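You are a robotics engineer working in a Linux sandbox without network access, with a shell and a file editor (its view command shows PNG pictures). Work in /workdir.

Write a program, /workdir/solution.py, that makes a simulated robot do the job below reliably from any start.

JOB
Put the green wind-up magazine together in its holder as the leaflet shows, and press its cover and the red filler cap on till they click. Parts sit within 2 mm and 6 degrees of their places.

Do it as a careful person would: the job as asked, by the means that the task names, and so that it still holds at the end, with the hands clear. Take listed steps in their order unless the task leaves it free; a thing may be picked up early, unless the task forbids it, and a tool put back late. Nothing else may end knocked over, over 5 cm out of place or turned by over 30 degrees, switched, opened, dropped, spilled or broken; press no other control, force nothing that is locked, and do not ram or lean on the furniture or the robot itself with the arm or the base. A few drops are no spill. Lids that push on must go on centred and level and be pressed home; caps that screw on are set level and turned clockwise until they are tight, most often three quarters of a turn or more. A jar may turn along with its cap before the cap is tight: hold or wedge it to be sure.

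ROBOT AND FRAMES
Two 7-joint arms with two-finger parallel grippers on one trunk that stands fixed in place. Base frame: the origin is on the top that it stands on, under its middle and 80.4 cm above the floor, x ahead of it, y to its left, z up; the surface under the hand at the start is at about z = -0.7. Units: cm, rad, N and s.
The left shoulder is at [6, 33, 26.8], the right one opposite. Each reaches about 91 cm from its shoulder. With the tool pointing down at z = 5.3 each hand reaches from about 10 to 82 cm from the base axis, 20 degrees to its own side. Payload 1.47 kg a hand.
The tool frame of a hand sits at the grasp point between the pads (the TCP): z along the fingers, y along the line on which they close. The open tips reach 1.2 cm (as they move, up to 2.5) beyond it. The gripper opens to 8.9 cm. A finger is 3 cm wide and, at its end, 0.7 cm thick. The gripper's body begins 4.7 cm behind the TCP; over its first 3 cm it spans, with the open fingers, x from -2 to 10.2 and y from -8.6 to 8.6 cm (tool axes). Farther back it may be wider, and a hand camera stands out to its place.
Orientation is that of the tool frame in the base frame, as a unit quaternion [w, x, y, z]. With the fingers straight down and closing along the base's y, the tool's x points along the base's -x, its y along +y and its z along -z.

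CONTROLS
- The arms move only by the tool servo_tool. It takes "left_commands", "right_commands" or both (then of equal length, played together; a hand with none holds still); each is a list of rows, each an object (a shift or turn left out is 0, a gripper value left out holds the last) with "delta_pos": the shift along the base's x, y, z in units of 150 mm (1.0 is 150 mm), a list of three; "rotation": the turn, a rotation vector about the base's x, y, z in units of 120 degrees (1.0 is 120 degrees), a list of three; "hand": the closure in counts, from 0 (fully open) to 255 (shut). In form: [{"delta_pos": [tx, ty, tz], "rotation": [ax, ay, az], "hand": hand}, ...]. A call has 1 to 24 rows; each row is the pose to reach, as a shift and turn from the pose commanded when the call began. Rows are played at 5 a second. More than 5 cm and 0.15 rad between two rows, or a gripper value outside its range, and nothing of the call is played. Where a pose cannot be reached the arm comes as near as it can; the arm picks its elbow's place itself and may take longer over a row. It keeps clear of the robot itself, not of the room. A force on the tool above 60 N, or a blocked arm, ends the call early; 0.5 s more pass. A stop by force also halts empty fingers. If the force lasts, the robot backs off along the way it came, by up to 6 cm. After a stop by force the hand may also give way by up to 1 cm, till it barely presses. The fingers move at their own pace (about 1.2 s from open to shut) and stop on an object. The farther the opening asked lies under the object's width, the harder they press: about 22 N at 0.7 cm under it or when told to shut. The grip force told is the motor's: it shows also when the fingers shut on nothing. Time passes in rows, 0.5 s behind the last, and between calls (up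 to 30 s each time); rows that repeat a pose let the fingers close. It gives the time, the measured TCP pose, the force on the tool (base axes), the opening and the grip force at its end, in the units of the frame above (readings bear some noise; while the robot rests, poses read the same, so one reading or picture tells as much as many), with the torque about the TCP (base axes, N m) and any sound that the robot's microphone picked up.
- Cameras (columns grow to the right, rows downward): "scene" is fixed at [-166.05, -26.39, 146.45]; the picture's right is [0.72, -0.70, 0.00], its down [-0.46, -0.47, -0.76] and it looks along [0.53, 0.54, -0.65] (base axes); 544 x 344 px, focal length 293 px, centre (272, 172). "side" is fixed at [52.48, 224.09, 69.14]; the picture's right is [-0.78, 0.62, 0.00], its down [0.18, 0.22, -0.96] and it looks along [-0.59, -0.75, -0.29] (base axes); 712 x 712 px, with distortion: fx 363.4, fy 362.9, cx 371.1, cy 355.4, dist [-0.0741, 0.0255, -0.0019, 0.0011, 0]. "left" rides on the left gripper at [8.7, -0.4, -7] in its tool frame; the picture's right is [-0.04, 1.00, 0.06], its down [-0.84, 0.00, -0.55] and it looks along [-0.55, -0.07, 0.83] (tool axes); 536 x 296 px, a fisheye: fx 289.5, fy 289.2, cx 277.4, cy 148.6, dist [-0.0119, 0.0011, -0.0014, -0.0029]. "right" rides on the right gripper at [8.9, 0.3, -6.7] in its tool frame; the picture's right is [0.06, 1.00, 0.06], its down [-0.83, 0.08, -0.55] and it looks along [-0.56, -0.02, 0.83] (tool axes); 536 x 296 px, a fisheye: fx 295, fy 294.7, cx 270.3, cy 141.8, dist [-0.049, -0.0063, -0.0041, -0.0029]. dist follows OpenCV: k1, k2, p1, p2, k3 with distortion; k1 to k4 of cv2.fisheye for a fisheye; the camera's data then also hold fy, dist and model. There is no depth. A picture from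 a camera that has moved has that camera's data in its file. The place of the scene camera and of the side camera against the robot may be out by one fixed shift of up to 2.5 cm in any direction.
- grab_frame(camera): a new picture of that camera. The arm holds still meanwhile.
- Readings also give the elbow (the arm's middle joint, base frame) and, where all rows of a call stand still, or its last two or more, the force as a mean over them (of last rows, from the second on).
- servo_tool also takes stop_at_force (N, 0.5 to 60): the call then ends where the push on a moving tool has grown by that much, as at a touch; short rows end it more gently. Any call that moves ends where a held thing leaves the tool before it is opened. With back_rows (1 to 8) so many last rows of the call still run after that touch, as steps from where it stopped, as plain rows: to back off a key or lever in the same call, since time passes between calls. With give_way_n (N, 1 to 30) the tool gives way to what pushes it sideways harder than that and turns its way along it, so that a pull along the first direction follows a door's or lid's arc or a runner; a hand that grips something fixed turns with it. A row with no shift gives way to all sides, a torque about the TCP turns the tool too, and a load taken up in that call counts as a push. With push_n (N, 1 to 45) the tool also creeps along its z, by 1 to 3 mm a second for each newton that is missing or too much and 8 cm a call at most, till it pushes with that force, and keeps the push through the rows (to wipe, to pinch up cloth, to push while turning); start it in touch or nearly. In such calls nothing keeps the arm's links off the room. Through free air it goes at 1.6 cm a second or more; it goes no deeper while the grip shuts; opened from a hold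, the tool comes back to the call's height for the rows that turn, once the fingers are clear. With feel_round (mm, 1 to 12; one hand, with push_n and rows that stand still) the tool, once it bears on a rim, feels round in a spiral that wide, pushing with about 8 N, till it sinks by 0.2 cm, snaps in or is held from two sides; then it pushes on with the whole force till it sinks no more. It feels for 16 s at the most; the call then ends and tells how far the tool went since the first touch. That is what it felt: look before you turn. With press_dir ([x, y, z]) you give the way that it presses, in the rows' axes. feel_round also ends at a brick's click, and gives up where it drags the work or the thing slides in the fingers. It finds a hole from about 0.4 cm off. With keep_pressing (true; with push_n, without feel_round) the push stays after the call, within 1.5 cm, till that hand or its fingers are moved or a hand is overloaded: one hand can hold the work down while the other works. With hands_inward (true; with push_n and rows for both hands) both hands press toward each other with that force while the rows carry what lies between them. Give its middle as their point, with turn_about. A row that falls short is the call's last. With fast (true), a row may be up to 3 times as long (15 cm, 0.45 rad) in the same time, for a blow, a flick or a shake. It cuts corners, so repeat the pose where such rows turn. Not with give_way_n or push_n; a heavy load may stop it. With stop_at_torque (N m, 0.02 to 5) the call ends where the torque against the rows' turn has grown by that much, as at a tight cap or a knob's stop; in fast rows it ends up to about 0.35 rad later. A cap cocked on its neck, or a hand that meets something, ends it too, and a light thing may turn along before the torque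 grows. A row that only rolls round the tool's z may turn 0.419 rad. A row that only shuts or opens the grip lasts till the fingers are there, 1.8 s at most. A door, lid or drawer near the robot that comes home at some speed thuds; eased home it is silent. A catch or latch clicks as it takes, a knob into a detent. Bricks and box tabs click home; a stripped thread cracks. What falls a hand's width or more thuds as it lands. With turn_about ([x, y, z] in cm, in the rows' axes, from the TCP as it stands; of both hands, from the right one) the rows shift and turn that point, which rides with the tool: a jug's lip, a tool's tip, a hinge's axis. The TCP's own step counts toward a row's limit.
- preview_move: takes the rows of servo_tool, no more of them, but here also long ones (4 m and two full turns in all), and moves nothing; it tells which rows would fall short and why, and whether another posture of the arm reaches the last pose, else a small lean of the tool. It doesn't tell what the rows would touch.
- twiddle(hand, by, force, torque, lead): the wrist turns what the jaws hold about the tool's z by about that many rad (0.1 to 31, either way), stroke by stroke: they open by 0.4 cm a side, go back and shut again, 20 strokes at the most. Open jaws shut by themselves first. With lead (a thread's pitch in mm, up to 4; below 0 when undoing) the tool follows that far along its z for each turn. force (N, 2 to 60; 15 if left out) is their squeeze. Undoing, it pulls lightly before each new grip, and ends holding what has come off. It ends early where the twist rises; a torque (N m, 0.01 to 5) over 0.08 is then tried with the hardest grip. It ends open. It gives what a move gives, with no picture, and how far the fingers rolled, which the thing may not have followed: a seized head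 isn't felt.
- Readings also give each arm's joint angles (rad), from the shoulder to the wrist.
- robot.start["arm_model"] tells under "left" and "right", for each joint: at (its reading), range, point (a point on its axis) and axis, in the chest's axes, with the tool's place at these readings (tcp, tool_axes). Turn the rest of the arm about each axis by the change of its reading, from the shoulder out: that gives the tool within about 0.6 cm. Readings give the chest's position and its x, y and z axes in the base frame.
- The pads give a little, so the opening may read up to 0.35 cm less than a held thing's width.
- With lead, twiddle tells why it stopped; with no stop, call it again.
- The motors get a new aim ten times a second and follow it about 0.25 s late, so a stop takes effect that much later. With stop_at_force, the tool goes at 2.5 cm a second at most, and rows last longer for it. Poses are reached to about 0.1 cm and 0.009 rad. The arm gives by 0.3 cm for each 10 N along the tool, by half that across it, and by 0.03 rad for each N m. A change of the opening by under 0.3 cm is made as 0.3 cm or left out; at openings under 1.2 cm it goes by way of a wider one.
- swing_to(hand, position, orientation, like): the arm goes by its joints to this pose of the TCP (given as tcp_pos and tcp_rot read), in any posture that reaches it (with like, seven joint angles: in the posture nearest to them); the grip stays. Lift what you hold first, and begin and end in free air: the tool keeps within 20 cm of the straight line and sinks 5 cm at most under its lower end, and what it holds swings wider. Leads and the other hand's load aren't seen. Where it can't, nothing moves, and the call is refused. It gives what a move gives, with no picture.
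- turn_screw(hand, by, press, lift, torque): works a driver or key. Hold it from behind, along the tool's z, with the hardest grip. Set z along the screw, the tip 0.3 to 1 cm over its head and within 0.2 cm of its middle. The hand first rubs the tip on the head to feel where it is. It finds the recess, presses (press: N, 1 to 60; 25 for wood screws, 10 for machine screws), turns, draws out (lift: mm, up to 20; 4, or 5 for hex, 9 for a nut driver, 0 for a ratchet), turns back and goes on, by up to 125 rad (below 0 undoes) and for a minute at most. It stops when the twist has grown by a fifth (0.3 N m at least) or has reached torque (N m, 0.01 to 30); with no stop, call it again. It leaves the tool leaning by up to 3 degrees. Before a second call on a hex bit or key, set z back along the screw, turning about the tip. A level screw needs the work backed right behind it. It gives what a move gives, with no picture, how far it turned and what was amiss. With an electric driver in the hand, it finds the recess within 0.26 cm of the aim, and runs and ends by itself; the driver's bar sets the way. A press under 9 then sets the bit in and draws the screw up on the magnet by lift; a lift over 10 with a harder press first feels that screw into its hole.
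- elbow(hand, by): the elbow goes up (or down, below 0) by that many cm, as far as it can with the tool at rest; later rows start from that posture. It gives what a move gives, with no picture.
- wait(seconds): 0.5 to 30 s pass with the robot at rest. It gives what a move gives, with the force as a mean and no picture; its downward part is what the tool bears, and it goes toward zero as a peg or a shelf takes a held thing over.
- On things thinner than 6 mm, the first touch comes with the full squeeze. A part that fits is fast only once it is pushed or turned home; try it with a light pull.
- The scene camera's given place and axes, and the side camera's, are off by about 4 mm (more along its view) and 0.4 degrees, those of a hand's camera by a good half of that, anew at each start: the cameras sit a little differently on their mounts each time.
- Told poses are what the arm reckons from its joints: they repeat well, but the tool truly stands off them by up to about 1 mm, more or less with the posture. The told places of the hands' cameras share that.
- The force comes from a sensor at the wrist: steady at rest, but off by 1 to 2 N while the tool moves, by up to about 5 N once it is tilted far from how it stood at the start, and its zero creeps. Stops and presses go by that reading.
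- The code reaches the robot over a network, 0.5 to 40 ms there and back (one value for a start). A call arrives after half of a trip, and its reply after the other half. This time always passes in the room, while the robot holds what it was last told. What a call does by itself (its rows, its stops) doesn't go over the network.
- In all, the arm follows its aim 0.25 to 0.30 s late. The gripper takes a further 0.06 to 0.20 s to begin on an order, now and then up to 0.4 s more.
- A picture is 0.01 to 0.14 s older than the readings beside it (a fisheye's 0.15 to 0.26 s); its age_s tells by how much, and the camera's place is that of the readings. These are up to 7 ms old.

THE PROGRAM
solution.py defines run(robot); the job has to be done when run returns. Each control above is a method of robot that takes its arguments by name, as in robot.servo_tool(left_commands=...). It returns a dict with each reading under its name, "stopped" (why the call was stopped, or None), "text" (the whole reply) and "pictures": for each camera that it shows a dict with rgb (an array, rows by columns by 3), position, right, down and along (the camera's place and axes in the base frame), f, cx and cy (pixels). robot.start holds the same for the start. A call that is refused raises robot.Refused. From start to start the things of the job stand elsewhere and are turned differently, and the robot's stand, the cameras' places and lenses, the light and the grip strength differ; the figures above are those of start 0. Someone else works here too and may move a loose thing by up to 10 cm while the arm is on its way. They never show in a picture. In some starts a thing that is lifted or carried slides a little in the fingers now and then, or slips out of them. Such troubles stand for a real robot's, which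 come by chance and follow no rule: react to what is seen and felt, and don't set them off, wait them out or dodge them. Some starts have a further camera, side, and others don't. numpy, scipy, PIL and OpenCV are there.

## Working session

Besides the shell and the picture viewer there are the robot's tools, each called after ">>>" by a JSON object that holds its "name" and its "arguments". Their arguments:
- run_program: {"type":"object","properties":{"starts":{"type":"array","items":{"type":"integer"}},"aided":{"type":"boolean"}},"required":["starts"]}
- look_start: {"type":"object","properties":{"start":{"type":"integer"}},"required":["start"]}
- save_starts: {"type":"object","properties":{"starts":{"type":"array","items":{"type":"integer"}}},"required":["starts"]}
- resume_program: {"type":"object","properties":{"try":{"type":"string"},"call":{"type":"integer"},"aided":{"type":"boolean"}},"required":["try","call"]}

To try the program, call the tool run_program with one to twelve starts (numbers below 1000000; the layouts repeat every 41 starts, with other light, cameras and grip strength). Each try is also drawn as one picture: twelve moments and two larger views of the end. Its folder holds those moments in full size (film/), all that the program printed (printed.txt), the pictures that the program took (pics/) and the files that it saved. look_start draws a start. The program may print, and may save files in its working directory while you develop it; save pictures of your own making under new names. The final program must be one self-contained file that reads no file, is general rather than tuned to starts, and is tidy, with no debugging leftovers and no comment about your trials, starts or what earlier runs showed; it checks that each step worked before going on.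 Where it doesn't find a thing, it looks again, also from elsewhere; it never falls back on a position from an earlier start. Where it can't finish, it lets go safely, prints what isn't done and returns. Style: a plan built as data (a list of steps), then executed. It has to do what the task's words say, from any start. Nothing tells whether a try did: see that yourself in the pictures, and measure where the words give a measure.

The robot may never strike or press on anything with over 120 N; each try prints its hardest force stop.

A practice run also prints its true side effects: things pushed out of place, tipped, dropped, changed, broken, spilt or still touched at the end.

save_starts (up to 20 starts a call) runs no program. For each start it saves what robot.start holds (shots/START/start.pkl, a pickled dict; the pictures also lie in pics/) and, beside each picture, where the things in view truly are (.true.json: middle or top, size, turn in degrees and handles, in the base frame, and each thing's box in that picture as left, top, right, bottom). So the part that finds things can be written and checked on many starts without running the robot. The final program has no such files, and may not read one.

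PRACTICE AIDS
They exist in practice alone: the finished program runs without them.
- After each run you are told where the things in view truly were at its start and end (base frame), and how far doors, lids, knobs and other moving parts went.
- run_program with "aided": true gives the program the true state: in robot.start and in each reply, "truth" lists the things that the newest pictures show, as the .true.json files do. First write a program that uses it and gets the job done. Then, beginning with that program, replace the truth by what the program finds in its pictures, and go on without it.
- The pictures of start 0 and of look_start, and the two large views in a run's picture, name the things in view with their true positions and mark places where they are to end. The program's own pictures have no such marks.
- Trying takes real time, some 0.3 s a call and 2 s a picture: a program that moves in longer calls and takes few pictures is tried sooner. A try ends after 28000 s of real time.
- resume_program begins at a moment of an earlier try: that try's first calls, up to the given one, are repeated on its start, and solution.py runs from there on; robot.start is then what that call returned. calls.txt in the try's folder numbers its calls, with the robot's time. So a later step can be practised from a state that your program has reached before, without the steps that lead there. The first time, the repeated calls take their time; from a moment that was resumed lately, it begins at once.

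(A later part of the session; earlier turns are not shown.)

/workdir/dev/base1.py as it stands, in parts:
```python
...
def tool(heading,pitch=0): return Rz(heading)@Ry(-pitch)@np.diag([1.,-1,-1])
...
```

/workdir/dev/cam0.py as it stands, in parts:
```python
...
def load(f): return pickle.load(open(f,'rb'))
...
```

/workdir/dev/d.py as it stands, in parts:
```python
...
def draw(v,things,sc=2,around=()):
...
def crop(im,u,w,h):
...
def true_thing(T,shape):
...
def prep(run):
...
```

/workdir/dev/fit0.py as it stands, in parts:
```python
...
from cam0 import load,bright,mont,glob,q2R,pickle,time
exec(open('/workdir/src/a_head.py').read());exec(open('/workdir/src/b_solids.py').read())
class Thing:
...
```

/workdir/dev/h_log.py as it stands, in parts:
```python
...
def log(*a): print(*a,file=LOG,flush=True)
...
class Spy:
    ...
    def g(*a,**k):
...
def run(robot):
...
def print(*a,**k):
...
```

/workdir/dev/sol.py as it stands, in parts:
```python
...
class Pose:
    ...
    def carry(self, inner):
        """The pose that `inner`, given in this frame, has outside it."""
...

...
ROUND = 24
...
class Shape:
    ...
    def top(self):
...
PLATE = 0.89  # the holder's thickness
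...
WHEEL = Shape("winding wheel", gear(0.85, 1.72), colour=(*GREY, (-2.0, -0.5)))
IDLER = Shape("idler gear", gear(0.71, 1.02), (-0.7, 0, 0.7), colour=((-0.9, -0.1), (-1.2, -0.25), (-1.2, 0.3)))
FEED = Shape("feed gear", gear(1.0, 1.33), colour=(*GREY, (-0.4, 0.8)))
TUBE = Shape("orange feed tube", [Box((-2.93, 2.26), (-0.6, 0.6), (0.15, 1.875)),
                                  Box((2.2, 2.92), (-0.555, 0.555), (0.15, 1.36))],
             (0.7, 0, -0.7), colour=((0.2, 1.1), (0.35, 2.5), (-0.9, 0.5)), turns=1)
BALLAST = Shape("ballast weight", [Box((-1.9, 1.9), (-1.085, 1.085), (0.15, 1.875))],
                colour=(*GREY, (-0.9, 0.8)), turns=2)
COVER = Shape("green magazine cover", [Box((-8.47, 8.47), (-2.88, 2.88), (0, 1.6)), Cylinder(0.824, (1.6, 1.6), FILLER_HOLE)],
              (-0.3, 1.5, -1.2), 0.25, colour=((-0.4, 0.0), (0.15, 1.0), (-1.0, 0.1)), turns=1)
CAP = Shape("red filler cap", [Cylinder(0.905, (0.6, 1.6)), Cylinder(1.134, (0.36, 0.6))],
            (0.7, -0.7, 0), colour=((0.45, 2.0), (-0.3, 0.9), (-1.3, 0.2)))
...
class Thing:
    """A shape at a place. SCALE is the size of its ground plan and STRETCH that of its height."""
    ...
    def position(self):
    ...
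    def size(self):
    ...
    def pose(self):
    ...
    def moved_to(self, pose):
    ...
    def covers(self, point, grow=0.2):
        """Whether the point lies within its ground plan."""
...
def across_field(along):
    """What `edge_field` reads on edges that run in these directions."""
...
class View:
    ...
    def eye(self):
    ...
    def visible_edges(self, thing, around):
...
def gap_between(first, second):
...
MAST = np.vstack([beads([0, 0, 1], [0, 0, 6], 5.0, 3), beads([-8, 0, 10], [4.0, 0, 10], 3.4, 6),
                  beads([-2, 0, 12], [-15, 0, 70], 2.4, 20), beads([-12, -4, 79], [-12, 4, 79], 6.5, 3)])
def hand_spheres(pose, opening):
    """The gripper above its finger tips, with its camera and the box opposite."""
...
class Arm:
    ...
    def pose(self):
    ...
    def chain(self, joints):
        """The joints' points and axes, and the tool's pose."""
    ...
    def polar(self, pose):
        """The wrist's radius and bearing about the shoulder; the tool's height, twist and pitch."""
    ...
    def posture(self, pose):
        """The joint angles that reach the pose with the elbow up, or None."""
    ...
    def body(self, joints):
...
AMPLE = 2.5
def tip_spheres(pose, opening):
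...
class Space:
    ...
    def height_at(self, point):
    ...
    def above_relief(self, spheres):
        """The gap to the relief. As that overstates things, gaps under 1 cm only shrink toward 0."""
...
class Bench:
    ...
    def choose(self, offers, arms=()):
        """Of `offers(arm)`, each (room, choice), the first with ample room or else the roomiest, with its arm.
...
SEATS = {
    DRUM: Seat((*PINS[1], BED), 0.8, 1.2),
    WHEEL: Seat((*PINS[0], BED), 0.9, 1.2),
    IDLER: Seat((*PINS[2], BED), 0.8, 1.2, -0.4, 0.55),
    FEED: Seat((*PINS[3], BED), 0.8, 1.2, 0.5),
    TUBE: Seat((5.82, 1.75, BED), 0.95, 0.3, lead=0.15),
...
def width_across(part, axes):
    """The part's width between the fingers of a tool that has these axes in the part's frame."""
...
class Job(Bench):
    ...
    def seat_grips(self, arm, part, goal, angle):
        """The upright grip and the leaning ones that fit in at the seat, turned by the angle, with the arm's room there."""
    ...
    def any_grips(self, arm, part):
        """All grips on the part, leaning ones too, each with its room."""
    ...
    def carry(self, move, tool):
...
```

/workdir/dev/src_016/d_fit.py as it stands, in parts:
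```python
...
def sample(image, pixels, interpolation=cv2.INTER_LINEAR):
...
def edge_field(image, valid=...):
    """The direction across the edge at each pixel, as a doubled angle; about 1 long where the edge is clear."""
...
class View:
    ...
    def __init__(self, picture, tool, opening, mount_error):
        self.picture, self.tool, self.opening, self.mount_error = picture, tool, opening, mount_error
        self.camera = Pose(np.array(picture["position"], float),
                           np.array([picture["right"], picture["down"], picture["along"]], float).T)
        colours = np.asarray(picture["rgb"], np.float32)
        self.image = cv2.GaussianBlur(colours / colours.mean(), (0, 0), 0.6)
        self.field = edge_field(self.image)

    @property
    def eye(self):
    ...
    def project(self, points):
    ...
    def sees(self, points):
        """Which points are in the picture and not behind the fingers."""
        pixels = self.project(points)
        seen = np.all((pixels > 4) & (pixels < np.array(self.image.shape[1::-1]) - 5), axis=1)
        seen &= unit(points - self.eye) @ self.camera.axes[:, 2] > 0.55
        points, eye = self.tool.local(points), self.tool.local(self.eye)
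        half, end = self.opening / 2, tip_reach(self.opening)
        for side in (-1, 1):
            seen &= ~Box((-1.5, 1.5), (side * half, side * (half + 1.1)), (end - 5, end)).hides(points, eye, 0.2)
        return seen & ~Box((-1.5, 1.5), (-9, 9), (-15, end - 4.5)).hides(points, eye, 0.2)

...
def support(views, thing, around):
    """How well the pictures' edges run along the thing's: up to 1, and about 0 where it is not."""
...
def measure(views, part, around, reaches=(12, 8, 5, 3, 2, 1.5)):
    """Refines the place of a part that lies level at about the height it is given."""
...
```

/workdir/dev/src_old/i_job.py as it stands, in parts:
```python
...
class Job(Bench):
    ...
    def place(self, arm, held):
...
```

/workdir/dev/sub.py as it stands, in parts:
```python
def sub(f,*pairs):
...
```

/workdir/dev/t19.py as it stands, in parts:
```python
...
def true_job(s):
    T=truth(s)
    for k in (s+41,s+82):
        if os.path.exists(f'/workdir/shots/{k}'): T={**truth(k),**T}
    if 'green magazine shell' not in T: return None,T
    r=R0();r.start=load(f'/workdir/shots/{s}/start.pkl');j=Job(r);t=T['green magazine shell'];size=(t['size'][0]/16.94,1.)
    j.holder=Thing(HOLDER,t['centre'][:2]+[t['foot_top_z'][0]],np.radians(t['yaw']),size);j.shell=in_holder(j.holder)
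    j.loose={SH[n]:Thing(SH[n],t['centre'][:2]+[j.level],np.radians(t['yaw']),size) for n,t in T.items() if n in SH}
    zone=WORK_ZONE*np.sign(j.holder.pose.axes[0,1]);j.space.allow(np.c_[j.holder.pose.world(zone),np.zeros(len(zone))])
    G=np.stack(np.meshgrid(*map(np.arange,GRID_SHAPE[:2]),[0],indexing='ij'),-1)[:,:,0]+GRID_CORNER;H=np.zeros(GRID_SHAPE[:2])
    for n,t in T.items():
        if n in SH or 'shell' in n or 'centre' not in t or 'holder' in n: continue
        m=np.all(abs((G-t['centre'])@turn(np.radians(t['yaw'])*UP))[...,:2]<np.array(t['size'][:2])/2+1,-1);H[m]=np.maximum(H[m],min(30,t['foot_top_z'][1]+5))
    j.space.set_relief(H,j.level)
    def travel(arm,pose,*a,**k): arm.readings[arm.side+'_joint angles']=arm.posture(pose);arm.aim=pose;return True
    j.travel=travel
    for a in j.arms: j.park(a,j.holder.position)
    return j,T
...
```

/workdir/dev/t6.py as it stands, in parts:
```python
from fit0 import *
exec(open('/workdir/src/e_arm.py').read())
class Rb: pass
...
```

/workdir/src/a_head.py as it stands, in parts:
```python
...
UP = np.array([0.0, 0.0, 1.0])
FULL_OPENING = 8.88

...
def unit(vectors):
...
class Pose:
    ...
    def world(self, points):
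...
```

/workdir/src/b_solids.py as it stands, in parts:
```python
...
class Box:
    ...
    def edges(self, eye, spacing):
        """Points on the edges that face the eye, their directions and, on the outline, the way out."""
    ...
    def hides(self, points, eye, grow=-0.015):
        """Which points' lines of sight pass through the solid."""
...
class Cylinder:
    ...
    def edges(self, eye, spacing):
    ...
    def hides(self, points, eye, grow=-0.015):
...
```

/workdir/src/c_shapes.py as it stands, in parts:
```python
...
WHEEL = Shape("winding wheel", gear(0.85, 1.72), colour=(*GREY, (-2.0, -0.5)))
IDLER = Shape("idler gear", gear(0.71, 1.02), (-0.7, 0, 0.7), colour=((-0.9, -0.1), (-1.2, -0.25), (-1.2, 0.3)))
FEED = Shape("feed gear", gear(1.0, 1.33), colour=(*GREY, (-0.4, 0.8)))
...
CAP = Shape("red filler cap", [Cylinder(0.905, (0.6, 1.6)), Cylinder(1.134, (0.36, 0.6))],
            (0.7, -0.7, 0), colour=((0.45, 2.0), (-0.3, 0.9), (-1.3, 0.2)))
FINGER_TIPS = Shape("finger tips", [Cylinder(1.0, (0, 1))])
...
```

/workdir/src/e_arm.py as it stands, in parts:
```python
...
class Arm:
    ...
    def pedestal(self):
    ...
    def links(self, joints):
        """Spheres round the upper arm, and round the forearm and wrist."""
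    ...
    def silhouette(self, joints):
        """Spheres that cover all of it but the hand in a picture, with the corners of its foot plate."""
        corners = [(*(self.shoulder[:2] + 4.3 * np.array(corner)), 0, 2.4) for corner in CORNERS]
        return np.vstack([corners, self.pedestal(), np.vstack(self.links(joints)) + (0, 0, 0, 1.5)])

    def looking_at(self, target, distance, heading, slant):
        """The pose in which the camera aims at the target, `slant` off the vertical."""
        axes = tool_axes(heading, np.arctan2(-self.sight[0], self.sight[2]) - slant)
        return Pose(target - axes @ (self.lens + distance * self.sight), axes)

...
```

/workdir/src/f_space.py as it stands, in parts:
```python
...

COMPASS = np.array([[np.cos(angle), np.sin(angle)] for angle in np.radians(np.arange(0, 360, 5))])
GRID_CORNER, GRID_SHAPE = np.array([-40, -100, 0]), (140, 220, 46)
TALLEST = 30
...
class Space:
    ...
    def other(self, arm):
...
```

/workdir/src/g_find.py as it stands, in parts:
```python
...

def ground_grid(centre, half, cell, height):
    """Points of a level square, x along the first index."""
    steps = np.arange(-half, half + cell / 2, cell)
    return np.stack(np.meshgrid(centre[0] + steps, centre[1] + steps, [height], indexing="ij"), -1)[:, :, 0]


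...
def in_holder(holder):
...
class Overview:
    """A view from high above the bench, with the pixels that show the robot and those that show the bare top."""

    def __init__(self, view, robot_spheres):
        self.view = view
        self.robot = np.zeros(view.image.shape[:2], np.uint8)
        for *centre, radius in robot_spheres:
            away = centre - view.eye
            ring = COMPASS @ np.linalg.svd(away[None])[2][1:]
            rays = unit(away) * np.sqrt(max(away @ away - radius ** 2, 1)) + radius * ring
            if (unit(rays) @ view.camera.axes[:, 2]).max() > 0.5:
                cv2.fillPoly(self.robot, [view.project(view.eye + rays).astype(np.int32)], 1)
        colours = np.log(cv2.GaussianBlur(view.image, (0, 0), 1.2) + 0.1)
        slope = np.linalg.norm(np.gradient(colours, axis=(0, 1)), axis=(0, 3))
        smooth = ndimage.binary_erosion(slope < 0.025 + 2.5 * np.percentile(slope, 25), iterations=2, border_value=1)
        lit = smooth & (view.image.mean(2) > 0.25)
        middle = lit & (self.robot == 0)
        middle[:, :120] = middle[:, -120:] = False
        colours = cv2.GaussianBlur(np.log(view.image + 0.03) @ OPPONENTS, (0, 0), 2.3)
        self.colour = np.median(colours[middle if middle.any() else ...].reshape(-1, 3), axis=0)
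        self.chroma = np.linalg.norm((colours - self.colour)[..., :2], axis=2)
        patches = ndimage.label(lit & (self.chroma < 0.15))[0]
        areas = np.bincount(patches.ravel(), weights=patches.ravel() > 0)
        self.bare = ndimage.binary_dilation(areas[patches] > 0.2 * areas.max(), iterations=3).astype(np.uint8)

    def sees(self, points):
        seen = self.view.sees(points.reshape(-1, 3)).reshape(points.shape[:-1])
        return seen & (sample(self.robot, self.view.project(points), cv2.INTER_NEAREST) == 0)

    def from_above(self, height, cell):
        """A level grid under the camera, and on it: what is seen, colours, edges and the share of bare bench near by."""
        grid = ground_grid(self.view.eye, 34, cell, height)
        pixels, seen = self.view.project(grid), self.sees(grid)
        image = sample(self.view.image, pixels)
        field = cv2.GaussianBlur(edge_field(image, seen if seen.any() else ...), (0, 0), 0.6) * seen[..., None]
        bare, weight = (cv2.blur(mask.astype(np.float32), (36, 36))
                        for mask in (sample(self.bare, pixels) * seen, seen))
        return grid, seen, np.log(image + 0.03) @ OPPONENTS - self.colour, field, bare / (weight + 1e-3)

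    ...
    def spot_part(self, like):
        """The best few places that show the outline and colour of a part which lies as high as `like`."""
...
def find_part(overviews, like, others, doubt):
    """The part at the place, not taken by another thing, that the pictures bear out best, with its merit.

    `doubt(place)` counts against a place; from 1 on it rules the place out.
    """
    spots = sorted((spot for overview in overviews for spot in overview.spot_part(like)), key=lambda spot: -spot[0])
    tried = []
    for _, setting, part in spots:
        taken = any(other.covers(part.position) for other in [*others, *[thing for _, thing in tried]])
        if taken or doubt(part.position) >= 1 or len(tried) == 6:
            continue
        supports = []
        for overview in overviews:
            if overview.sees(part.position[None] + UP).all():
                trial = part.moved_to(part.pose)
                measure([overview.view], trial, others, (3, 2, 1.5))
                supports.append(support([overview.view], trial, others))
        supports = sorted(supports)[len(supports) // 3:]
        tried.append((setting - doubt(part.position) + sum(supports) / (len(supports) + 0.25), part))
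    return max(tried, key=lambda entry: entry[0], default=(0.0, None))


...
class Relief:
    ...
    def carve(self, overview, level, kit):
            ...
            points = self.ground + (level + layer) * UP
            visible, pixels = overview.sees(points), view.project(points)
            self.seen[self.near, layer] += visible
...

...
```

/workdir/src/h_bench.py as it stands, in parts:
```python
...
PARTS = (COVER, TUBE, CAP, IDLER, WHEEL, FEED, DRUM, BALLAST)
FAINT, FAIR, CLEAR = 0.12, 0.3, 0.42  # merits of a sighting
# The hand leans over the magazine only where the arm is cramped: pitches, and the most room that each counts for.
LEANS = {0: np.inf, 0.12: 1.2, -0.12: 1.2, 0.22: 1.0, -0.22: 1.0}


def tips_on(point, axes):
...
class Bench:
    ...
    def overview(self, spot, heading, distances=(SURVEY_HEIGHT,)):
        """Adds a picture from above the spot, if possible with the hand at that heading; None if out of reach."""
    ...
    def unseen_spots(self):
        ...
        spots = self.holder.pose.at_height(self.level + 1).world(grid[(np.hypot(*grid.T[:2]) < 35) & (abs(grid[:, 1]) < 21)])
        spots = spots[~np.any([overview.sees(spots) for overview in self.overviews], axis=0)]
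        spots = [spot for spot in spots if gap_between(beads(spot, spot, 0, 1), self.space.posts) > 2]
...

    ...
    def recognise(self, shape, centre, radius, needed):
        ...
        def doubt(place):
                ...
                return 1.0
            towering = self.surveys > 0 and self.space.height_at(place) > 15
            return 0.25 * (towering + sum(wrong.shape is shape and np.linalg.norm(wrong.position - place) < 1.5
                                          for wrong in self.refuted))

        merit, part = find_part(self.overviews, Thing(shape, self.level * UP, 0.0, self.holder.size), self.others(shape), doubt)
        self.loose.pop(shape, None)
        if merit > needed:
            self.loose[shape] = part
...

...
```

```bash
cd /workdir/dev && python - <<'E'
from sub import sub
sub('src/d_fit.py',
"        self.field = edge_field(self.image)\n","        self.field = edge_field(self.image)\n        self.open = np.pad(np.ones(np.subtract(colours.shape[:2], 10), np.uint8), 5)  # the pixels that count\n",
('''    def sees(self, points):''',"        points, eye = self.tool.local"),
'''    def blot_out(self, spheres):
        for *centre, radius in spheres:
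            away = centre - self.eye
            ring = COMPASS @ np.linalg.svd(away[None])[2][1:]
            rays = unit(away) * np.sqrt(max(away @ away - radius ** 2, 1)) + radius * ring
            if (unit(rays) @ self.camera.axes[:, 2]).max() > 0.5:
                cv2.fillPoly(self.open, [self.project(self.eye + rays).astype(np.int32)], 0)

    def sees(self, points):
        """Which points are in the picture and not behind the fingers."""
        seen = sample(self.open, self.project(points), cv2.INTER_NEAREST) > 0
        seen &= unit(points - self.eye) @ self.camera.axes[:, 2] > 0.55
''')
sub('src/f_space.py',"COMPASS = np.array([[np.cos(angle), np.sin(angle)] for angle in np.radians(np.arange(0, 360, 5))])\n","")
sub('src/a_head.py',"FULL_OPENING =","COMPASS = np.array([[np.cos(angle), np.sin(angle)] for angle in np.radians(np.arange(0, 360, 5))])\nFULL_OPENING =")
sub('src/g_find.py',
('''    """A view from high above the bench, with the pixels''',"        colours = np.log(cv2.GaussianBlur(view.image"),
'''    """A view from high above the bench, with the pixels that show the bare top."""

    def __init__(self, view, robot_spheres):
        self.view = view
        view.blot_out(robot_spheres)
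''',
"(self.robot == 0)","(view.open > 0)",
("    def sees(self, points):","    def from_above("),"",
"self.view.project(grid), self.sees(grid)","self.view.project(grid), self.view.sees(grid)",
"overview.sees(points), view","view.sees(points), view",
('''        taken = any(other.covers''',"        supports = sorted(supports)"),
'''        if len(tried) >= (6 if any(merit > CLEAR for merit, _ in tried) else 30):
            break
        if doubt(part.position) >= 1 or any(other.covers(part.position) for other in [*others, *[thing for _, thing in tried]]):
            continue
        supports = []
        for view in (overview.view for overview in overviews):
            if view.sees(part.position[None] + UP).all():
                trial = part.moved_to(part.pose)
                measure([view], trial, others, (3, 2, 1.5))
                supports.append(support([view], trial, others))
''',
"\n\n\ndef ground_grid","\nFAINT, FAIR, CLEAR = 0.12, 0.3, 0.42  # merits of a sighting\n\n\ndef ground_grid")
sub('src/h_bench.py',"FAINT, FAIR, CLEAR = 0.12, 0.3, 0.42  # merits of a sighting\n","","overview.sees(spots)","overview.view.sees(spots)")
E
./build.sh dev/h_log.py; cat > t25.py <<'E'
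"""survey detection benchmark: merit of best, error; and best false merit (true place excluded)"""
from d import *
from multiprocessing import Pool
def go(run):
    r=prep(run)
    if not r: return ''
    O,h,T=r;out=[];found=[h,in_holder(h)];lev=h.world(-PLATE*UP)[2];t=time.process_time()
    for sh in PARTS:
        if sh.name not in T: continue
        c=np.array(T[sh.name]['centre']);far=lambda p:1.*(np.linalg.norm(p-h.position)>45)
        like=Thing(sh,lev*UP,0,h.size)
        for o in O: s=Overview.spot_part(o,like);o.spot_part=lambda l,s=s:s
        m,p=find_part(O,like,found,far);e=np.hypot(*(p.position-c)[:2]) if p else 99
        mf,_=find_part(O,like,found+[true_thing(T,sh)],lambda p:max(far(p),1.*(np.hypot(*(p-c)[:2])<3)))
        out.append('%2.0f/%2.0f%s'%(100*m,100*max(mf,0),'!' if e>1.2 else ' '))
        if m>FAINT: found.append(p)
    return run[-12:]+' '+' '.join(out)
if __name__=='__main__':
    cv2.setNumThreads(1)
    for l in Pool(2).imap(go,sorted(r for p in sys.argv[1:] for r in glob.glob('/workdir/runs/'+p) if os.path.isdir(r))): print(l,flush=True)
E
OMP_NUM_THREADS=1 OPENBLAS_NUM_THREADS=1 python t25.py '016_*' '013_*'
```

```text
1732 solution.py
s/013_start0 68/37  54/34  72/ 0  65/ 0  65/38  55/27  52/41  55/45 
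/013_start27 74/24  62/45  73/ 1  62/ 0  69/28  46/38  67/37  58/37 
/013_start33 59/36  61/20  72/ 0  59/ 0  63/26  67/42  61/29  55/48 
s/013_start4 70/35  61/21  75/ 9  66/ 0  68/50  54/38  52/39  62/36 
s/013_start6 56/21  56/27  13/ 0  57/ 0  59/17  55/23  49/23  44/44!
s/013_start7 73/26  60/13  69/ 0  61/ 0  66/40  55/30  38/28  43/32 
/016_start47 72/19  51/11  12/ 0  61/ 0  65/33  56/31  45/35  54/53 
/016_start48 69/24  61/37  70/ 0  59/11  65/34  53/36  53/20  44/44!
/016_start52 60/35  60/27  73/ 1  60/ 0  65/32  60/38  52/35  57/35 
/016_start56 63/27  49/ 0  63/ 0  57/ 0  61/31  63/29  57/24  57/40 
/016_start63 72/31  55/22  73/20  65/ 0  43/24  64/35  71/29  59/48 
/016_start65 55/45  60/33  70/ 5  58/ 0  64/26  58/26  54/30  51/48 
/016_start69 48/20  53/34  70/ 0  53/ 0  63/26  68/37  56/38  49/49!
/016_start71 75/40  57/26  73/ 0  65/ 0  62/27  69/30  58/34  68/37 
/016_start73 64/27  55/25  61/ 1  59/ 0  23/23! 68/31  62/33  58/46 
/016_start74 62/33  58/26  71/ 0  59/ 0  59/26  59/28  54/34  61/53 
/016_start75 62/32  59/25  72/ 0  55/ 0  66/25  55/28  39/31  56/35 
/016_start78 63/37  62/26  76/ 0  58/ 3  69/28  44/36  61/33  57/35 
```

```bash
cd /workdir/dev && cat > t26.py <<'E'
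"""collect candidates (true and false) with per-view details"""
from d import *
from multiprocessing import Pool
def go(run):
    r=prep(run)
    if not r: return []
    O,h,T=r;out=[];lev=h.world(-PLATE*UP)[2]
    for sh in PARTS:
        if sh.name not in T: continue
        found=[h,in_holder(h)]+[true_thing(T,s) for s in PARTS[:PARTS.index(sh)] if s.name in T]
        c=np.array(T[sh.name]['centre']);like=Thing(sh,lev*UP,0,h.size)
        spots=sorted((s for o in O for s in o.spot_part(like)),key=lambda s:-s[0]);tried=[]
        for m,se,p in spots:
            if np.linalg.norm(p.position-h.position)>45 or any(t.covers(p.position) for t in found+tried): continue
            true=np.hypot(*(p.position-c)[:2])<1.2
            tried.append(p)
            if len(tried)>30 and not true or (not true and np.hypot(*(p.position-c)[:2])<3): continue
            V=[]
            for o in O:
                v=o.view
                if not v.sees(p.position[None]+UP).all(): continue
                q=p.moved_to(p.pose);measure([v],q,found,(3,2,1.5));e=v.visible_edges(q,found)
                if not len(e): continue
                allp=q.world(q.edges(v.eye)[:,0]);nall=(~q.hides(allp,v.eye)).sum()
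                px,ah=(v.project(q.world(e[:,0]+s*e[:,1])) for s in(0,.01));votes=(sample(v.field,px)*across_field(ah-px)).sum(1)
                b=sh.solids[sh.turns==ROUND];ring=np.c_[COMPASS*(b.high[:2]*1.2+1.5),np.full(72,.8)];inner=np.c_[COMPASS*sh.solids[0].high[:2]*.4,np.full(72,1.2)]
                bare=lambda P:sample(o.bare,v.project(q.world(P)),0)[v.sees(q.world(P))].mean() if v.sees(q.world(P)).any() else 0
                V.append(dict(votes=votes,e=e,nall=nall,ring=bare(ring),inner=bare(inner),state=q.state,im=crop(draw(v,[q],2,found),v.project(q.position+UP)*2,90,90) if sh in(BALLAST,CAP,WHEEL) and (true or votes.mean()>.3) else None))
            out.append(dict(run=run[-11:],sh=sh.name,true=true,m=m,se=se,rank=len(tried),V=V,p=p.position))
    return out
if __name__=='__main__':
    cv2.setNumThreads(1)
    C=sum(Pool(2).map(go,sorted(r for p in ('016_*','013_*','010_*','012_*','015_*') for r in glob.glob('/workdir/runs/'+p) if os.path.isdir(r)),1),[])
    pickle.dump(C,open('cands.p','wb'));print(len(C))
E
time OMP_NUM_THREADS=1 OPENBLAS_NUM_THREADS=1 python t26.py 2>&1 | tail -3; cat > t27.py <<'E'
from d import *
C=pickle.load(open('cands.p','rb'))
def base(c):
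    s=sorted(v['votes'].sum()/(len(v['votes'])+5) for v in c['V']);s=s[len(s)//3:];return c['se']+sum(s)/(len(s)+.25)
def show(L):
    rows=[]
    for c in L:
        t=[]
        for v in c['V'][:7]:
            im=v['im'].copy() if v['im'] is not None else np.zeros((90,90,3),np.uint8);cv2.putText(im,'%.2f'%v['votes'].mean(),(1,10),0,.35,(0,0,255));t.append(im)
        rows.append(np.hstack(t+[np.full((90,90,3),255,np.uint8)]*(7-len(t))))
    if len(rows)%2: rows.append(rows[0]*0)
    cv2.imwrite('c.png',np.hstack([np.vstack(rows[::2]),np.vstack(rows[1::2])]))
if __name__=='__main__':
    L=sorted((c for c in C if c['sh']==BALLAST.name and not c['true']),key=base)[::-1][:10]+sorted((c for c in C if c['true'] and c['V'][0]['im'] is not None),key=base)[:4]
    for c in L: print(c['run'],c['sh'][:7],c['p'][:2],'%.2f se %.2f rank %d'%(base(c),c['se'],c['rank']))
    show(L)
E
python t27.py
```

```text
3544
016_start73 ballast [ 13.37 -28.44] 0.56 se 0.00 rank 12
016_start74 ballast [-0.34 38.66] 0.53 se 0.00 rank 15
/012_start1 ballast [ 13.41 -27.56] 0.53 se 0.00 rank 9
016_start47 ballast [ 13.23 -28.12] 0.53 se 0.00 rank 4
/010_start1 ballast [ 13.57 -27.61] 0.52 se 0.00 rank 22
/012_start1 ballast [13.6  36.58] 0.52 se 0.00 rank 5
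/010_start9 ballast [ -0.57 -27.01] 0.52 se -0.00 rank 14
/010_start8 ballast [ 13.25 -27.89] 0.50 se 0.00 rank 6
/010_start2 ballast [13.18 36.49] 0.49 se 0.00 rank 7
/010_start9 ballast [ 13.43 -28.21] 0.49 se 0.00 rank 5
016_start73 winding [ 8.88 22.31] 0.07 se -0.10 rank 6
016_start47 red fil [14.58 28.64] 0.12 se -0.43 rank 1
/013_start6 red fil [14.79 28.72] 0.13 se -0.28 rank 1
016_start48 ballast [17.68 13.15] 0.19 se 0.00 rank 15
real	4m13.922s
user	8m2.691s
sys	0m10.528s
```

View /workdir/dev/c.png

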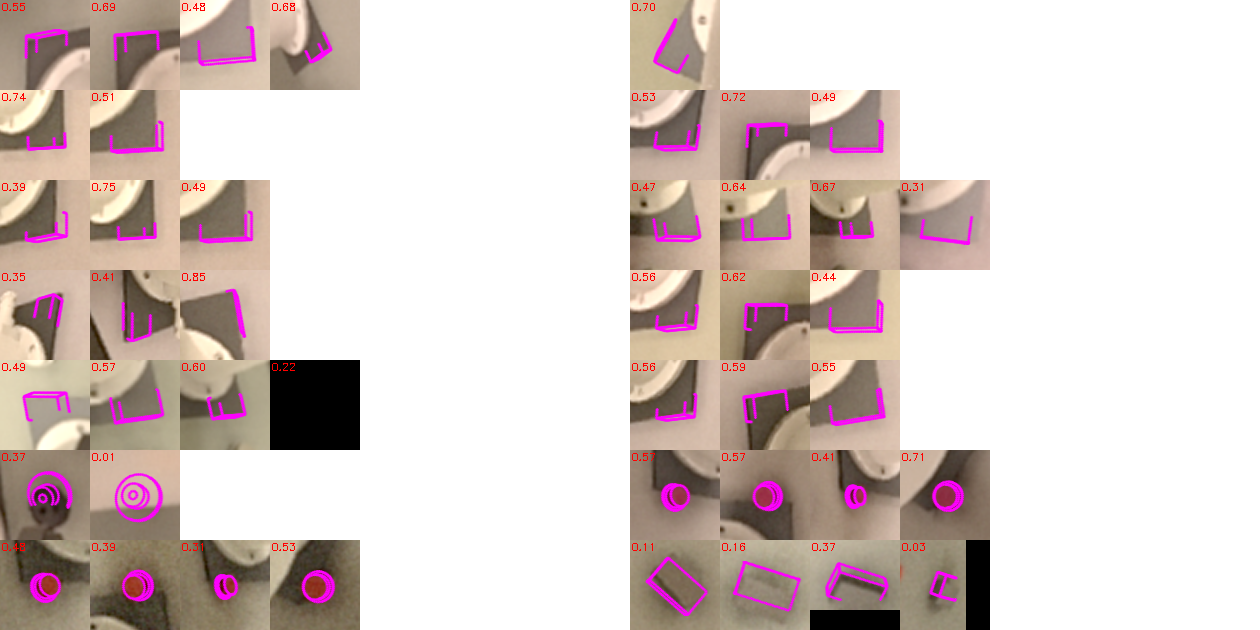

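```bash
cd /workdir/dev
cat > t28.py <<'E'
from t27 import *
plate=lambda c:c['sh']==BALLAST.name and abs(c['p'][0]-6)<8.5 and abs(abs(c['p'][1])-33)<7
def agg(s): s=sorted(s);s=s[len(s)//3:];return sum(s)/(len(s)+.25)
sup=lambda v:v['votes'].sum()/(len(v['votes'])+5)
F={'base':lambda c:base(c),
'ring':lambda c:base(c)-.3*(1-min(1,np.mean([v['ring'] for v in c['V']] or [0])/.6)),
'inner':lambda c:base(c)-.3*np.mean([v['inner'] for v in c['V']] or [0]),
'both':lambda c:F['ring'](c)+F['inner'](c)-base(c),
'vis':lambda c:F['both'](c)-base(c)+c['se']+agg([sup(v)*(len(v['votes'])/v['nall'])**.5 for v in c['V']])}
runs=sorted({c['run'] for c in C})
for k,f in F.items():
    print(k)
    for sh in PARTS:
        if sh in(CAP,IDLER): continue
        t=sorted(max(f(c) for c in L) for r in runs for L in [[c for c in C if c['run']==r and c['sh']==sh.name and c['true']]] if L);g=sorted(f(c)-.25*plate(c) for c in C if c['sh']==sh.name and not c['true'])[::-1]
        print('  ',sh.name[-6:],len(t),np.array(t[:5]),np.array(g[:5]))
O,h,T=prep('/workdir/runs/016_start47');c=np.array(T[CAP.name]['centre'])
for o in O:
    grid,seen,col,field,bare=o.from_above(T[CAP.name]['foot_top_z'][1],.2);i,j=np.unravel_index(np.linalg.norm((grid-c)[...,:2],axis=2).argmin(),seen.shape)
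    if seen[i,j]: print(col[i-2:i+3,j-2:j+3].mean((0,1)),bare[i,j])
E
python t28.py
```

```text
base
    cover 31 [0.45 0.48 0.53 0.55 0.56] [0.45 0.41 0.41 0.4  0.37]
   d tube 31 [0.49 0.51 0.52 0.53 0.53] [0.45 0.37 0.35 0.34 0.34]
    wheel 31 [0.07 0.43 0.56 0.57 0.58] [0.5  0.49 0.4  0.4  0.38]
   d gear 31 [0.44 0.46 0.49 0.5  0.51] [0.42 0.41 0.39 0.38 0.38]
   g drum 31 [0.38 0.39 0.42 0.42 0.45] [0.41 0.39 0.38 0.37 0.37]
   weight 31 [0.19 0.35 0.37 0.43 0.43] [0.4  0.37 0.34 0.34 0.33]
ring
    cover 31 [0.45 0.46 0.48 0.5  0.55] [0.39 0.35 0.33 0.33 0.32]
   d tube 31 [0.48 0.49 0.51 0.52 0.52] [0.3  0.29 0.24 0.24 0.23]
    wheel 31 [0.07 0.38 0.56 0.57 0.58] [0.5  0.49 0.4  0.4  0.38]
   d gear 31 [0.38 0.46 0.48 0.49 0.5 ] [0.42 0.41 0.39 0.38 0.38]
   g drum 31 [0.34 0.38 0.42 0.42 0.45] [0.41 0.38 0.38 0.37 0.37]
   weight 31 [0.19 0.34 0.35 0.35 0.36] [0.37 0.34 0.31 0.29 0.29]
inner
    cover 31 [0.45 0.48 0.53 0.55 0.56] [0.45 0.41 0.41 0.4  0.37]
   d tube 31 [0.49 0.51 0.52 0.53 0.53] [0.45 0.37 0.35 0.34 0.34]
    wheel 31 [-0.08  0.43  0.56  0.57  0.58] [0.5  0.49 0.4  0.4  0.38]
   d gear 31 [0.44 0.46 0.49 0.5  0.51] [0.42 0.41 0.38 0.38 0.38]
   g drum 31 [0.37 0.39 0.42 0.42 0.43] [0.41 0.39 0.38 0.37 0.37]
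   weight 31 [0.17 0.19 0.34 0.35 0.35] [0.4  0.37 0.34 0.34 0.32]
both
    cover 31 [0.45 0.46 0.48 0.5  0.55] [0.39 0.35 0.33 0.33 0.31]
   d tube 31 [0.48 0.49 0.51 0.52 0.52] [0.3  0.29 0.23 0.23 0.22]
    wheel 31 [-0.08  0.38  0.56  0.57  0.58] [0.5  0.49 0.4  0.4  0.37]
   d gear 31 [0.38 0.46 0.48 0.49 0.5 ] [0.42 0.41 0.38 0.38 0.38]
   g drum 31 [0.34 0.37 0.42 0.42 0.43] [0.41 0.38 0.38 0.37 0.37]
   weight 31 [0.17 0.19 0.26 0.29 0.34] [0.37 0.34 0.31 0.28 0.28]
vis
    cover 31 [0.4  0.45 0.45 0.48 0.55] [0.35 0.3  0.29 0.28 0.28]
   d tube 31 [0.41 0.46 0.51 0.51 0.52] [0.26 0.23 0.22 0.22 0.21]
    wheel 31 [-0.1   0.35  0.56  0.57  0.57] [0.5  0.49 0.4  0.4  0.37]
   d gear 31 [0.35 0.46 0.48 0.49 0.5 ] [0.41 0.4  0.38 0.38 0.38]
   g drum 31 [0.34 0.37 0.42 0.42 0.42] [0.41 0.38 0.37 0.36 0.35]
   weight 31 [0.17 0.18 0.24 0.25 0.3 ] [0.33 0.3  0.28 0.27 0.24]
[ 1.38 -0.57 -1.29] 0.2247639
[ 1.47 -0.62 -1.37] 0.28979585
[ 0.01  0.02 -0.26] 0.99900097
[ 1.38 -0.57 -1.34] 0.27558786
```

```bash
cd /workdir/dev && python - <<'E'
from t27 import *
for sh in PARTS: print(sh.name[-7:],[(c['run'][-2:],round(float(c['se']),2)) for c in sorted((c for c in C if c['true'] and c['sh']==sh.name),key=lambda c:c['se'])[:5]])
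from sub import sub
sub('src/c_shapes.py',"((0.45, 2.0), (-0.3, 0.9), (-1.3, 0.2))","((0.45, 2.5), (-1.2, 0.9), (-1.8, 0.2))","((-0.9, -0.1), (-1.2, -0.25), (-1.2, 0.3))","((-1.3, -0.05), (-1.6, -0.22), (-1.6, 0.4))")
sub('src/e_arm.py',('''        """Spheres that cover all of it''',"    def looking_at("),'''        """Spheres that cover all of it but the hand in a picture."""
        return np.vstack([self.pedestal(), np.vstack(self.links(joints)) + (0, 0, 0, 1.5)])

''')
sub('src/g_find.py',('''        if doubt(part.position) >= 1''',"        supports = []"),'''        if doubt(part.position) >= 1 or any(other.covers(part.position) for other in others):
            continue
        if any(np.linalg.norm(part.position - thing.position) < 0.35 for _, thing in tried):
            continue
''',"(6 if any(merit > CLEAR","(10 if any(merit > CLEAR","else 30)","else 40)")
sub('src/h_bench.py',('''            towering = self''',"        merit, part = find_part"),'''            towering = self.surveys > 0 and self.space.height_at(place) > 15
            # The corners of the arms' foot plates look like the weight.
            on_plate = shape is BALLAST and np.all(abs(place[:2] - self.space.feet[1:]) < (8.5, 7), axis=1).any()
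            refuted = [wrong.shape is shape and np.linalg.norm(wrong.position - place) < 1.5 for wrong in self.refuted]
            return 0.25 * sum([towering, on_plate, *refuted])

'''))
sub('dev/t25.py',"far=lambda p:1.*(np.linalg.norm(p-h.position)>45)","far=lambda p:1.*(np.linalg.norm(p-h.position)>45)+.25*(sh is BALLAST and abs(p[0]-6)<8.5 and abs(abs(p[1])-33)<7)")
E
```

```text
  File "<stdin>", line 20
    '''))
        ^
SyntaxError: unmatched ')'
```

```bash
cd /workdir/dev && python - <<'E'
from t27 import *
for sh in PARTS: print(sh.name[-7:],[(c['run'][-2:],round(float(c['se']),2)) for c in sorted((c for c in C if c['true'] and c['sh']==sh.name),key=lambda c:c['se'])[:5]])
from sub import sub
sub('src/c_shapes.py',"((0.45, 2.0), (-0.3, 0.9), (-1.3, 0.2))","((0.45, 2.5), (-1.2, 0.9), (-1.8, 0.2))","((-0.9, -0.1), (-1.2, -0.25), (-1.2, 0.3))","((-1.3, -0.05), (-1.6, -0.22), (-1.6, 0.4))")
sub('src/e_arm.py',('''        """Spheres that cover all of it''',"    def looking_at("),'''        """Spheres that cover all of it but the hand in a picture."""
        return np.vstack([self.pedestal(), np.vstack(self.links(joints)) + (0, 0, 0, 1.5)])

''')
sub('src/g_find.py',('''        if doubt(part.position) >= 1''',"        supports = []"),'''        if doubt(part.position) >= 1 or any(other.covers(part.position) for other in others):
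            continue
        if any(np.linalg.norm(part.position - thing.position) < 0.35 for _, thing in tried):
            continue
''',"(6 if any(merit > CLEAR","(10 if any(merit > CLEAR","else 30)","else 40)")
sub('src/h_bench.py',('''            towering = self''',"        merit, part = find_part"),'''            towering = self.surveys > 0 and self.space.height_at(place) > 15
            # The corners of the arms' foot plates look like the weight.
            on_plate = shape is BALLAST and np.all(abs(place[:2] - self.space.feet[1:]) < (8.5, 7), axis=1).any()
            refuted = [wrong.shape is shape and np.linalg.norm(wrong.position - place) < 1.5 for wrong in self.refuted]
            return 0.25 * sum([towering, on_plate, *refuted])

''')
sub('dev/t25.py',"far=lambda p:1.*(np.linalg.norm(p-h.position)>45)","far=lambda p:1.*(np.linalg.norm(p-h.position)>45)+.25*(sh is BALLAST and abs(p[0]-6)<8.5 and abs(abs(p[1])-33)<7)")
sub('dev/t19.py',"    if 'green magazine shell' not in T: return","""    for run in glob.glob('/workdir/runs/01[036]_*'):
        if 'green magazine shell' not in T and os.path.isdir(run) and int(run.split('start')[-1])%41==s and glob.glob(run+'/*_over.pkl'): T=load(sorted(glob.glob(run+'/*_over.pkl'))[-1])['T']
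    if 'green magazine shell' not in T: return""")
E
./build.sh dev/h_log.py; export OMP_NUM_THREADS=1 OPENBLAS_NUM_THREADS=1; python t25.py '016_start4*' '016_start73' '016_start69' '013_start6'; (python t19.py 7 27 29 31 35 6 11 > /tmp/a.txt & python t19.py 22 24 32 33 37 15; wait; cat /tmp/a.txt)
```

```text
e cover [('52', -0.1), ('69', -0.08), ('t5', -0.08), ('t7', -0.01), ('t7', -0.01)]
ed tube [('t4', -0.14), ('47', -0.08), ('73', -0.04), ('t1', 0.0), ('t2', 0.0)]
ler cap [('47', -0.43), ('t6', -0.28), ('t6', -0.19), ('73', -0.07), ('71', -0.02)]
er gear [('65', -0.01), ('t1', 0.0), ('t2', 0.0), ('29', 0.0), ('t3', 0.0)]
g wheel [('73', -0.1), ('63', -0.05), ('t1', 0.0), ('t2', 0.0), ('29', 0.0)]
ed gear [('t1', 0.0), ('t2', 0.0), ('29', 0.0), ('t3', 0.0), ('31', 0.0)]
ng drum [('29', -0.11), ('75', -0.08), ('t7', -0.06), ('t7', -0.06), ('t1', 0.0)]
 weight [('t1', 0.0), ('t2', 0.0), ('29', 0.0), ('t3', 0.0), ('31', 0.0)]
1735 solution.py
s/013_start6 56/21  56/27  24/ 0  57/ 0  59/24  55/23  49/23  43/20 
/016_start47 72/19  51/11  52/ 0  61/11  65/33  56/31  45/35  54/25 
/016_start48 69/24  61/37  71/ 0  59/13  65/34  53/36  53/27  40/25 
/016_start69 62/30  53/35  70/ 0  53/ 0  63/26  68/37  56/38  43/30 
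/016_start73 64/30  55/25  68/ 0  59/ 0  23/23! 68/36  62/35  58/30 
22 wheel r relay r1.3 p-0.48 off0.0 z1.5 (12s)
24 drum r direct r1.1 p0.00 off0.0 z1.0 (1s) | wheel r relay r3.1 p-0.48 off0.5 z1.5 (5s) | feed r relay r2.5 p-0.25 off0.5 z0.8 (16s) | weight r relay r2.5 p0.68 off0.0 z1.3 (1s) | cap r relay r2.0 p-0.48 off0.0 z1.2 (39s)
32 wheel r relay r1.8 p-0.48 off0.0 z1.5 (8s) | cover r relay r1.7 p0.68 off0.7 z1.0 (1s) | cap r relay r3.1 p-0.25 off0.0 z1.0 (10s)
33 weight l relay r2.4 p-0.48 off2.3 z1.0 (2s) | cover l direct r0.4 p0.00 off0.0 z-0.1 (1s) | cap l relay r1.9 p-0.25 off0.5 z0.8 (28s)
37 drum r relay r2.5 p0.25 off0.5 z0.8 (2s) | feed r relay r0.1 p-0.48 off1.0 z1.0 (16s) | weight r relay r2.9 p-0.48 off0.0 z0.9 (1s)
15 idler r relay r2.5 p-0.48 off0.0 z1.2 (14s) | tube r relay r1.5 p-0.25 off1.3 z0.7 (5s) | cover r relay r2.9 p-0.48 off0.9 z0.6 (1s)
7 wheel l relay r2.7 p-0.48 off0.5 z1.5 (5s) | idler l relay r2.1 p-0.48 off0.5 z1.0 (10s) | cap r relay r2.7 p0.25 off0.0 z1.0 (10s)
27 FAIL winding wheel | idler r relay r2.6 p-0.48 off0.5 z1.0 (13s) | feed r relay r1.9 p0.68 off0.4 z1.8 (17s) | cover l relay r0.8 p0.00 off2.6 z-0.0 (1s)
29 weight r relay r2.6 p0.00 off0.0 z0.3 (0s) | cap l relay r2.2 p0.25 off0.5 z0.8 (16s)
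31 wheel l relay r2.7 p0.25 off0.5 z1.0 (5s) | FAIL feed gear | cap l relay r2.9 p-0.48 off0.0 z1.2 (33s)
35 no shell
6 feed r relay r3.0 p-0.48 off0.0 z1.2 (5s) | weight l relay r2.8 p0.48 off0.9 z0.9 (1s) | cap l relay r1.3 p-0.48 off0.5 z1.0 (23s)
11 drum r relay r2.9 p0.68 off0.4 z1.7 (10s) | idler l relay r2.9 p-0.48 off0.0 z1.2 (1s) | feed l relay r2.5 p-0.48 off0.5 z1.0 (21s) | weight l relay r2.9 p0.25 off0.0 z0.6 (1s) | cover l relay r0.8 p-0.48 off2.4 z0.8 (1s)
```

```bash
cd /workdir/dev && cat > t29.py <<'E'
from t19 import *
import itertools
def terms(j,arm,pose,opening):
    s=j.space;q=arm.posture(pose)
    if q is None: return None
    o=s.other(arm);tool=arm.chain(q)[2];u,l=arm.links(q);h,t=hand_spheres(tool,opening),tip_spheres(tool,opening);w=np.vstack([u,l,h])
    return dict(fence=AMPLE+2*(s.fence-w[:,:2]@COMPASS.T-w[:,3:]).min(),relief=s.above_relief(np.vstack([l[4:],h])),mast=gap_between(w,MAST)-2,oped=gap_between(w,o.pedestal())-2,oarm=gap_between(w,o.body(o.parking))-2,hp=gap_between(h,arm.pedestal())-2,lp=gap_between(l[4:],arm.pedestal())+.5,tp=gap_between(t,s.posts)-.6)
def low(d): return d and {k:round(float(v),1) for k,v in d.items() if v<2.5}
if __name__=='__main__':
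  for s,sh in((27,WHEEL),(31,FEED),(33,COVER),(37,FEED),(7,COVER),(7,TUBE)):
    j,T=true_job(s);p=j.loose[sh];print(s,sh.name,p.state[:4],j.holder.state[:4])
    for a in j.arms:
        goal=Pose(np.array(SEATS[sh].at)*j.holder.size[[0,0,1]],np.eye(3))
        for ang in(0,np.pi):
            G=list(j.seat_grips(a,p,goal,ang));print('  ',a.side,np.array([g[0] for g in G]),a.polar(G[0][2])[[0,3]],low(terms(j,a,max(G,key=lambda g:g[0])[2],2)))
        r,_,g=j.choose(lambda arm:j.any_grips(arm,p),[a]);print('   any',round(r,1),g and low(terms(j,a,p.pose.carry(g),width_across(p,g.axes)+1.4)))
E
python t29.py; python - <<'E'
from d import *
O,h,T=prep('/workdir/runs/013_start6');c=np.array(T[CAP.name]['centre'])
for o in O:
    grid,seen,col,field,bare=o.from_above(T[CAP.name]['foot_top_z'][1],.2);i,j=np.unravel_index(np.linalg.norm((grid-c)[...,:2],axis=2).argmin(),seen.shape)
    if seen[i,j]: print(col[i-2:i+3,j-2:j+3].mean((0,1)),bare[i,j])
E
```

```text
27 winding wheel [ 33.6  -12.7   -0.79   2.43] [15.4  -4.4   0.1  -0.89]
   right [-5.29 -6.7  -3.51 -7.53 -2.01] [34.28 -2.31] {'mast': -1.4}
   right [-5.29 -3.51 -6.7  -2.01 -7.53] [34.28  0.83] {'mast': -1.4}
   any 3.0 {}
   left [-5.29 -6.64 -3.5  -7.52 -1.95] [32.5   0.52] {'mast': -1.3}
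   left [-5.29 -3.5  -6.64 -1.95 -7.52] [32.5  -2.62] {'mast': -1.3}
   any 3.0 {}
31 feed gear [37.4  35.8  -0.99 -1.64] [23.7  43.6  -0.1  -1.45]
   right [-inf -inf -inf -inf -inf] [77.35 -2.29] None
   right [-inf -inf -inf -inf -inf] [77.35  0.86] None
   any 3.0 {}
   left [-inf -inf -inf -inf -inf] [20.12 -1.43] None
   left [-inf -inf -inf -inf -inf] [20.12  1.71] None
   any 3.0 {}
33 green magazine cover [40.6  10.7  -0.29  1.73] [22.6  10.    0.6  -1.57]
   right [4.45 1.2  1.2  1.   1.  ] [46.07 -2.77] {}
   right [4.45 1.2  1.2  1.   1.  ] [46.07  0.37] {}
   any 0.5 {'relief': 0.5}
   left [4.45 1.2  1.2  1.   1.  ] [28.34 -0.62] {}
   left [4.45 1.2  1.2  1.   1.  ] [28.34  2.52] {}
   any 0.6 {'relief': 0.6}
37 feed gear [ 5.9  24.9  -0.59 -1.64] [21.5   8.1   0.3  -1.48]
   right [4.49 1.2  1.2  1.   1.  ] [42.68 -2.18] {}
   right [4.49 1.2  1.2  1.   1.  ] [42.68  0.96] {}
   any 0.1 {'mast': 1.7, 'oped': 1.4, 'tp': 1.0}
   left [4.49 1.2  1.2  1.   1.  ] [30.57  0.05] {}
   left [-inf -inf -inf -inf -inf] [30.57 -3.09] None
   any -0.4 {'hp': 1.5, 'lp': -0.5, 'tp': 1.2}
7 green magazine cover [27.1  70.1  -0.29 -0.33] [26.6  42.5   0.6  -1.54]
   right [-inf -inf -inf -inf -inf] [78.26 -2.84] None
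   right [-inf -inf -inf -inf -inf] [78.26  0.3 ] None
   any -inf None
   left [-inf  1.2 -inf  1.  -inf] [22.65 -1.97] {'lp': 0.8}
   left [-inf -inf  1.2 -inf  1. ] [22.65  1.17] {'lp': 0.8}
   any 2.9 {}
7 orange feed tube [30.1  23.8  -0.29  1.08] [26.6  42.5   0.6  -1.54]
   right [-inf -inf  1.2 -inf  1. ] [72.89 -2.79] {'oped': 1.0}
   right [-inf  1.2 -inf  1.  -inf] [72.89  0.35] {'oped': 1.0}
   any 2.5 {}
   left [-0.12  0.97 -0.12  1.    0.77] [22.95 -1.68] {'lp': 1.3}
   left [-0.13 -0.13  0.97  0.76  1.  ] [22.95  1.46] {'lp': 1.3}
   any 2.5 {'relief': 2.5, 'lp': 2.2}
[ 1.43  0.34 -1.51] 0.21919459
[ 1.35  0.29 -1.54] 0.037808977
[ 0.01  0.05 -0.43] 0.87798
[ 1.42  0.34 -1.59] 0.16478439
```

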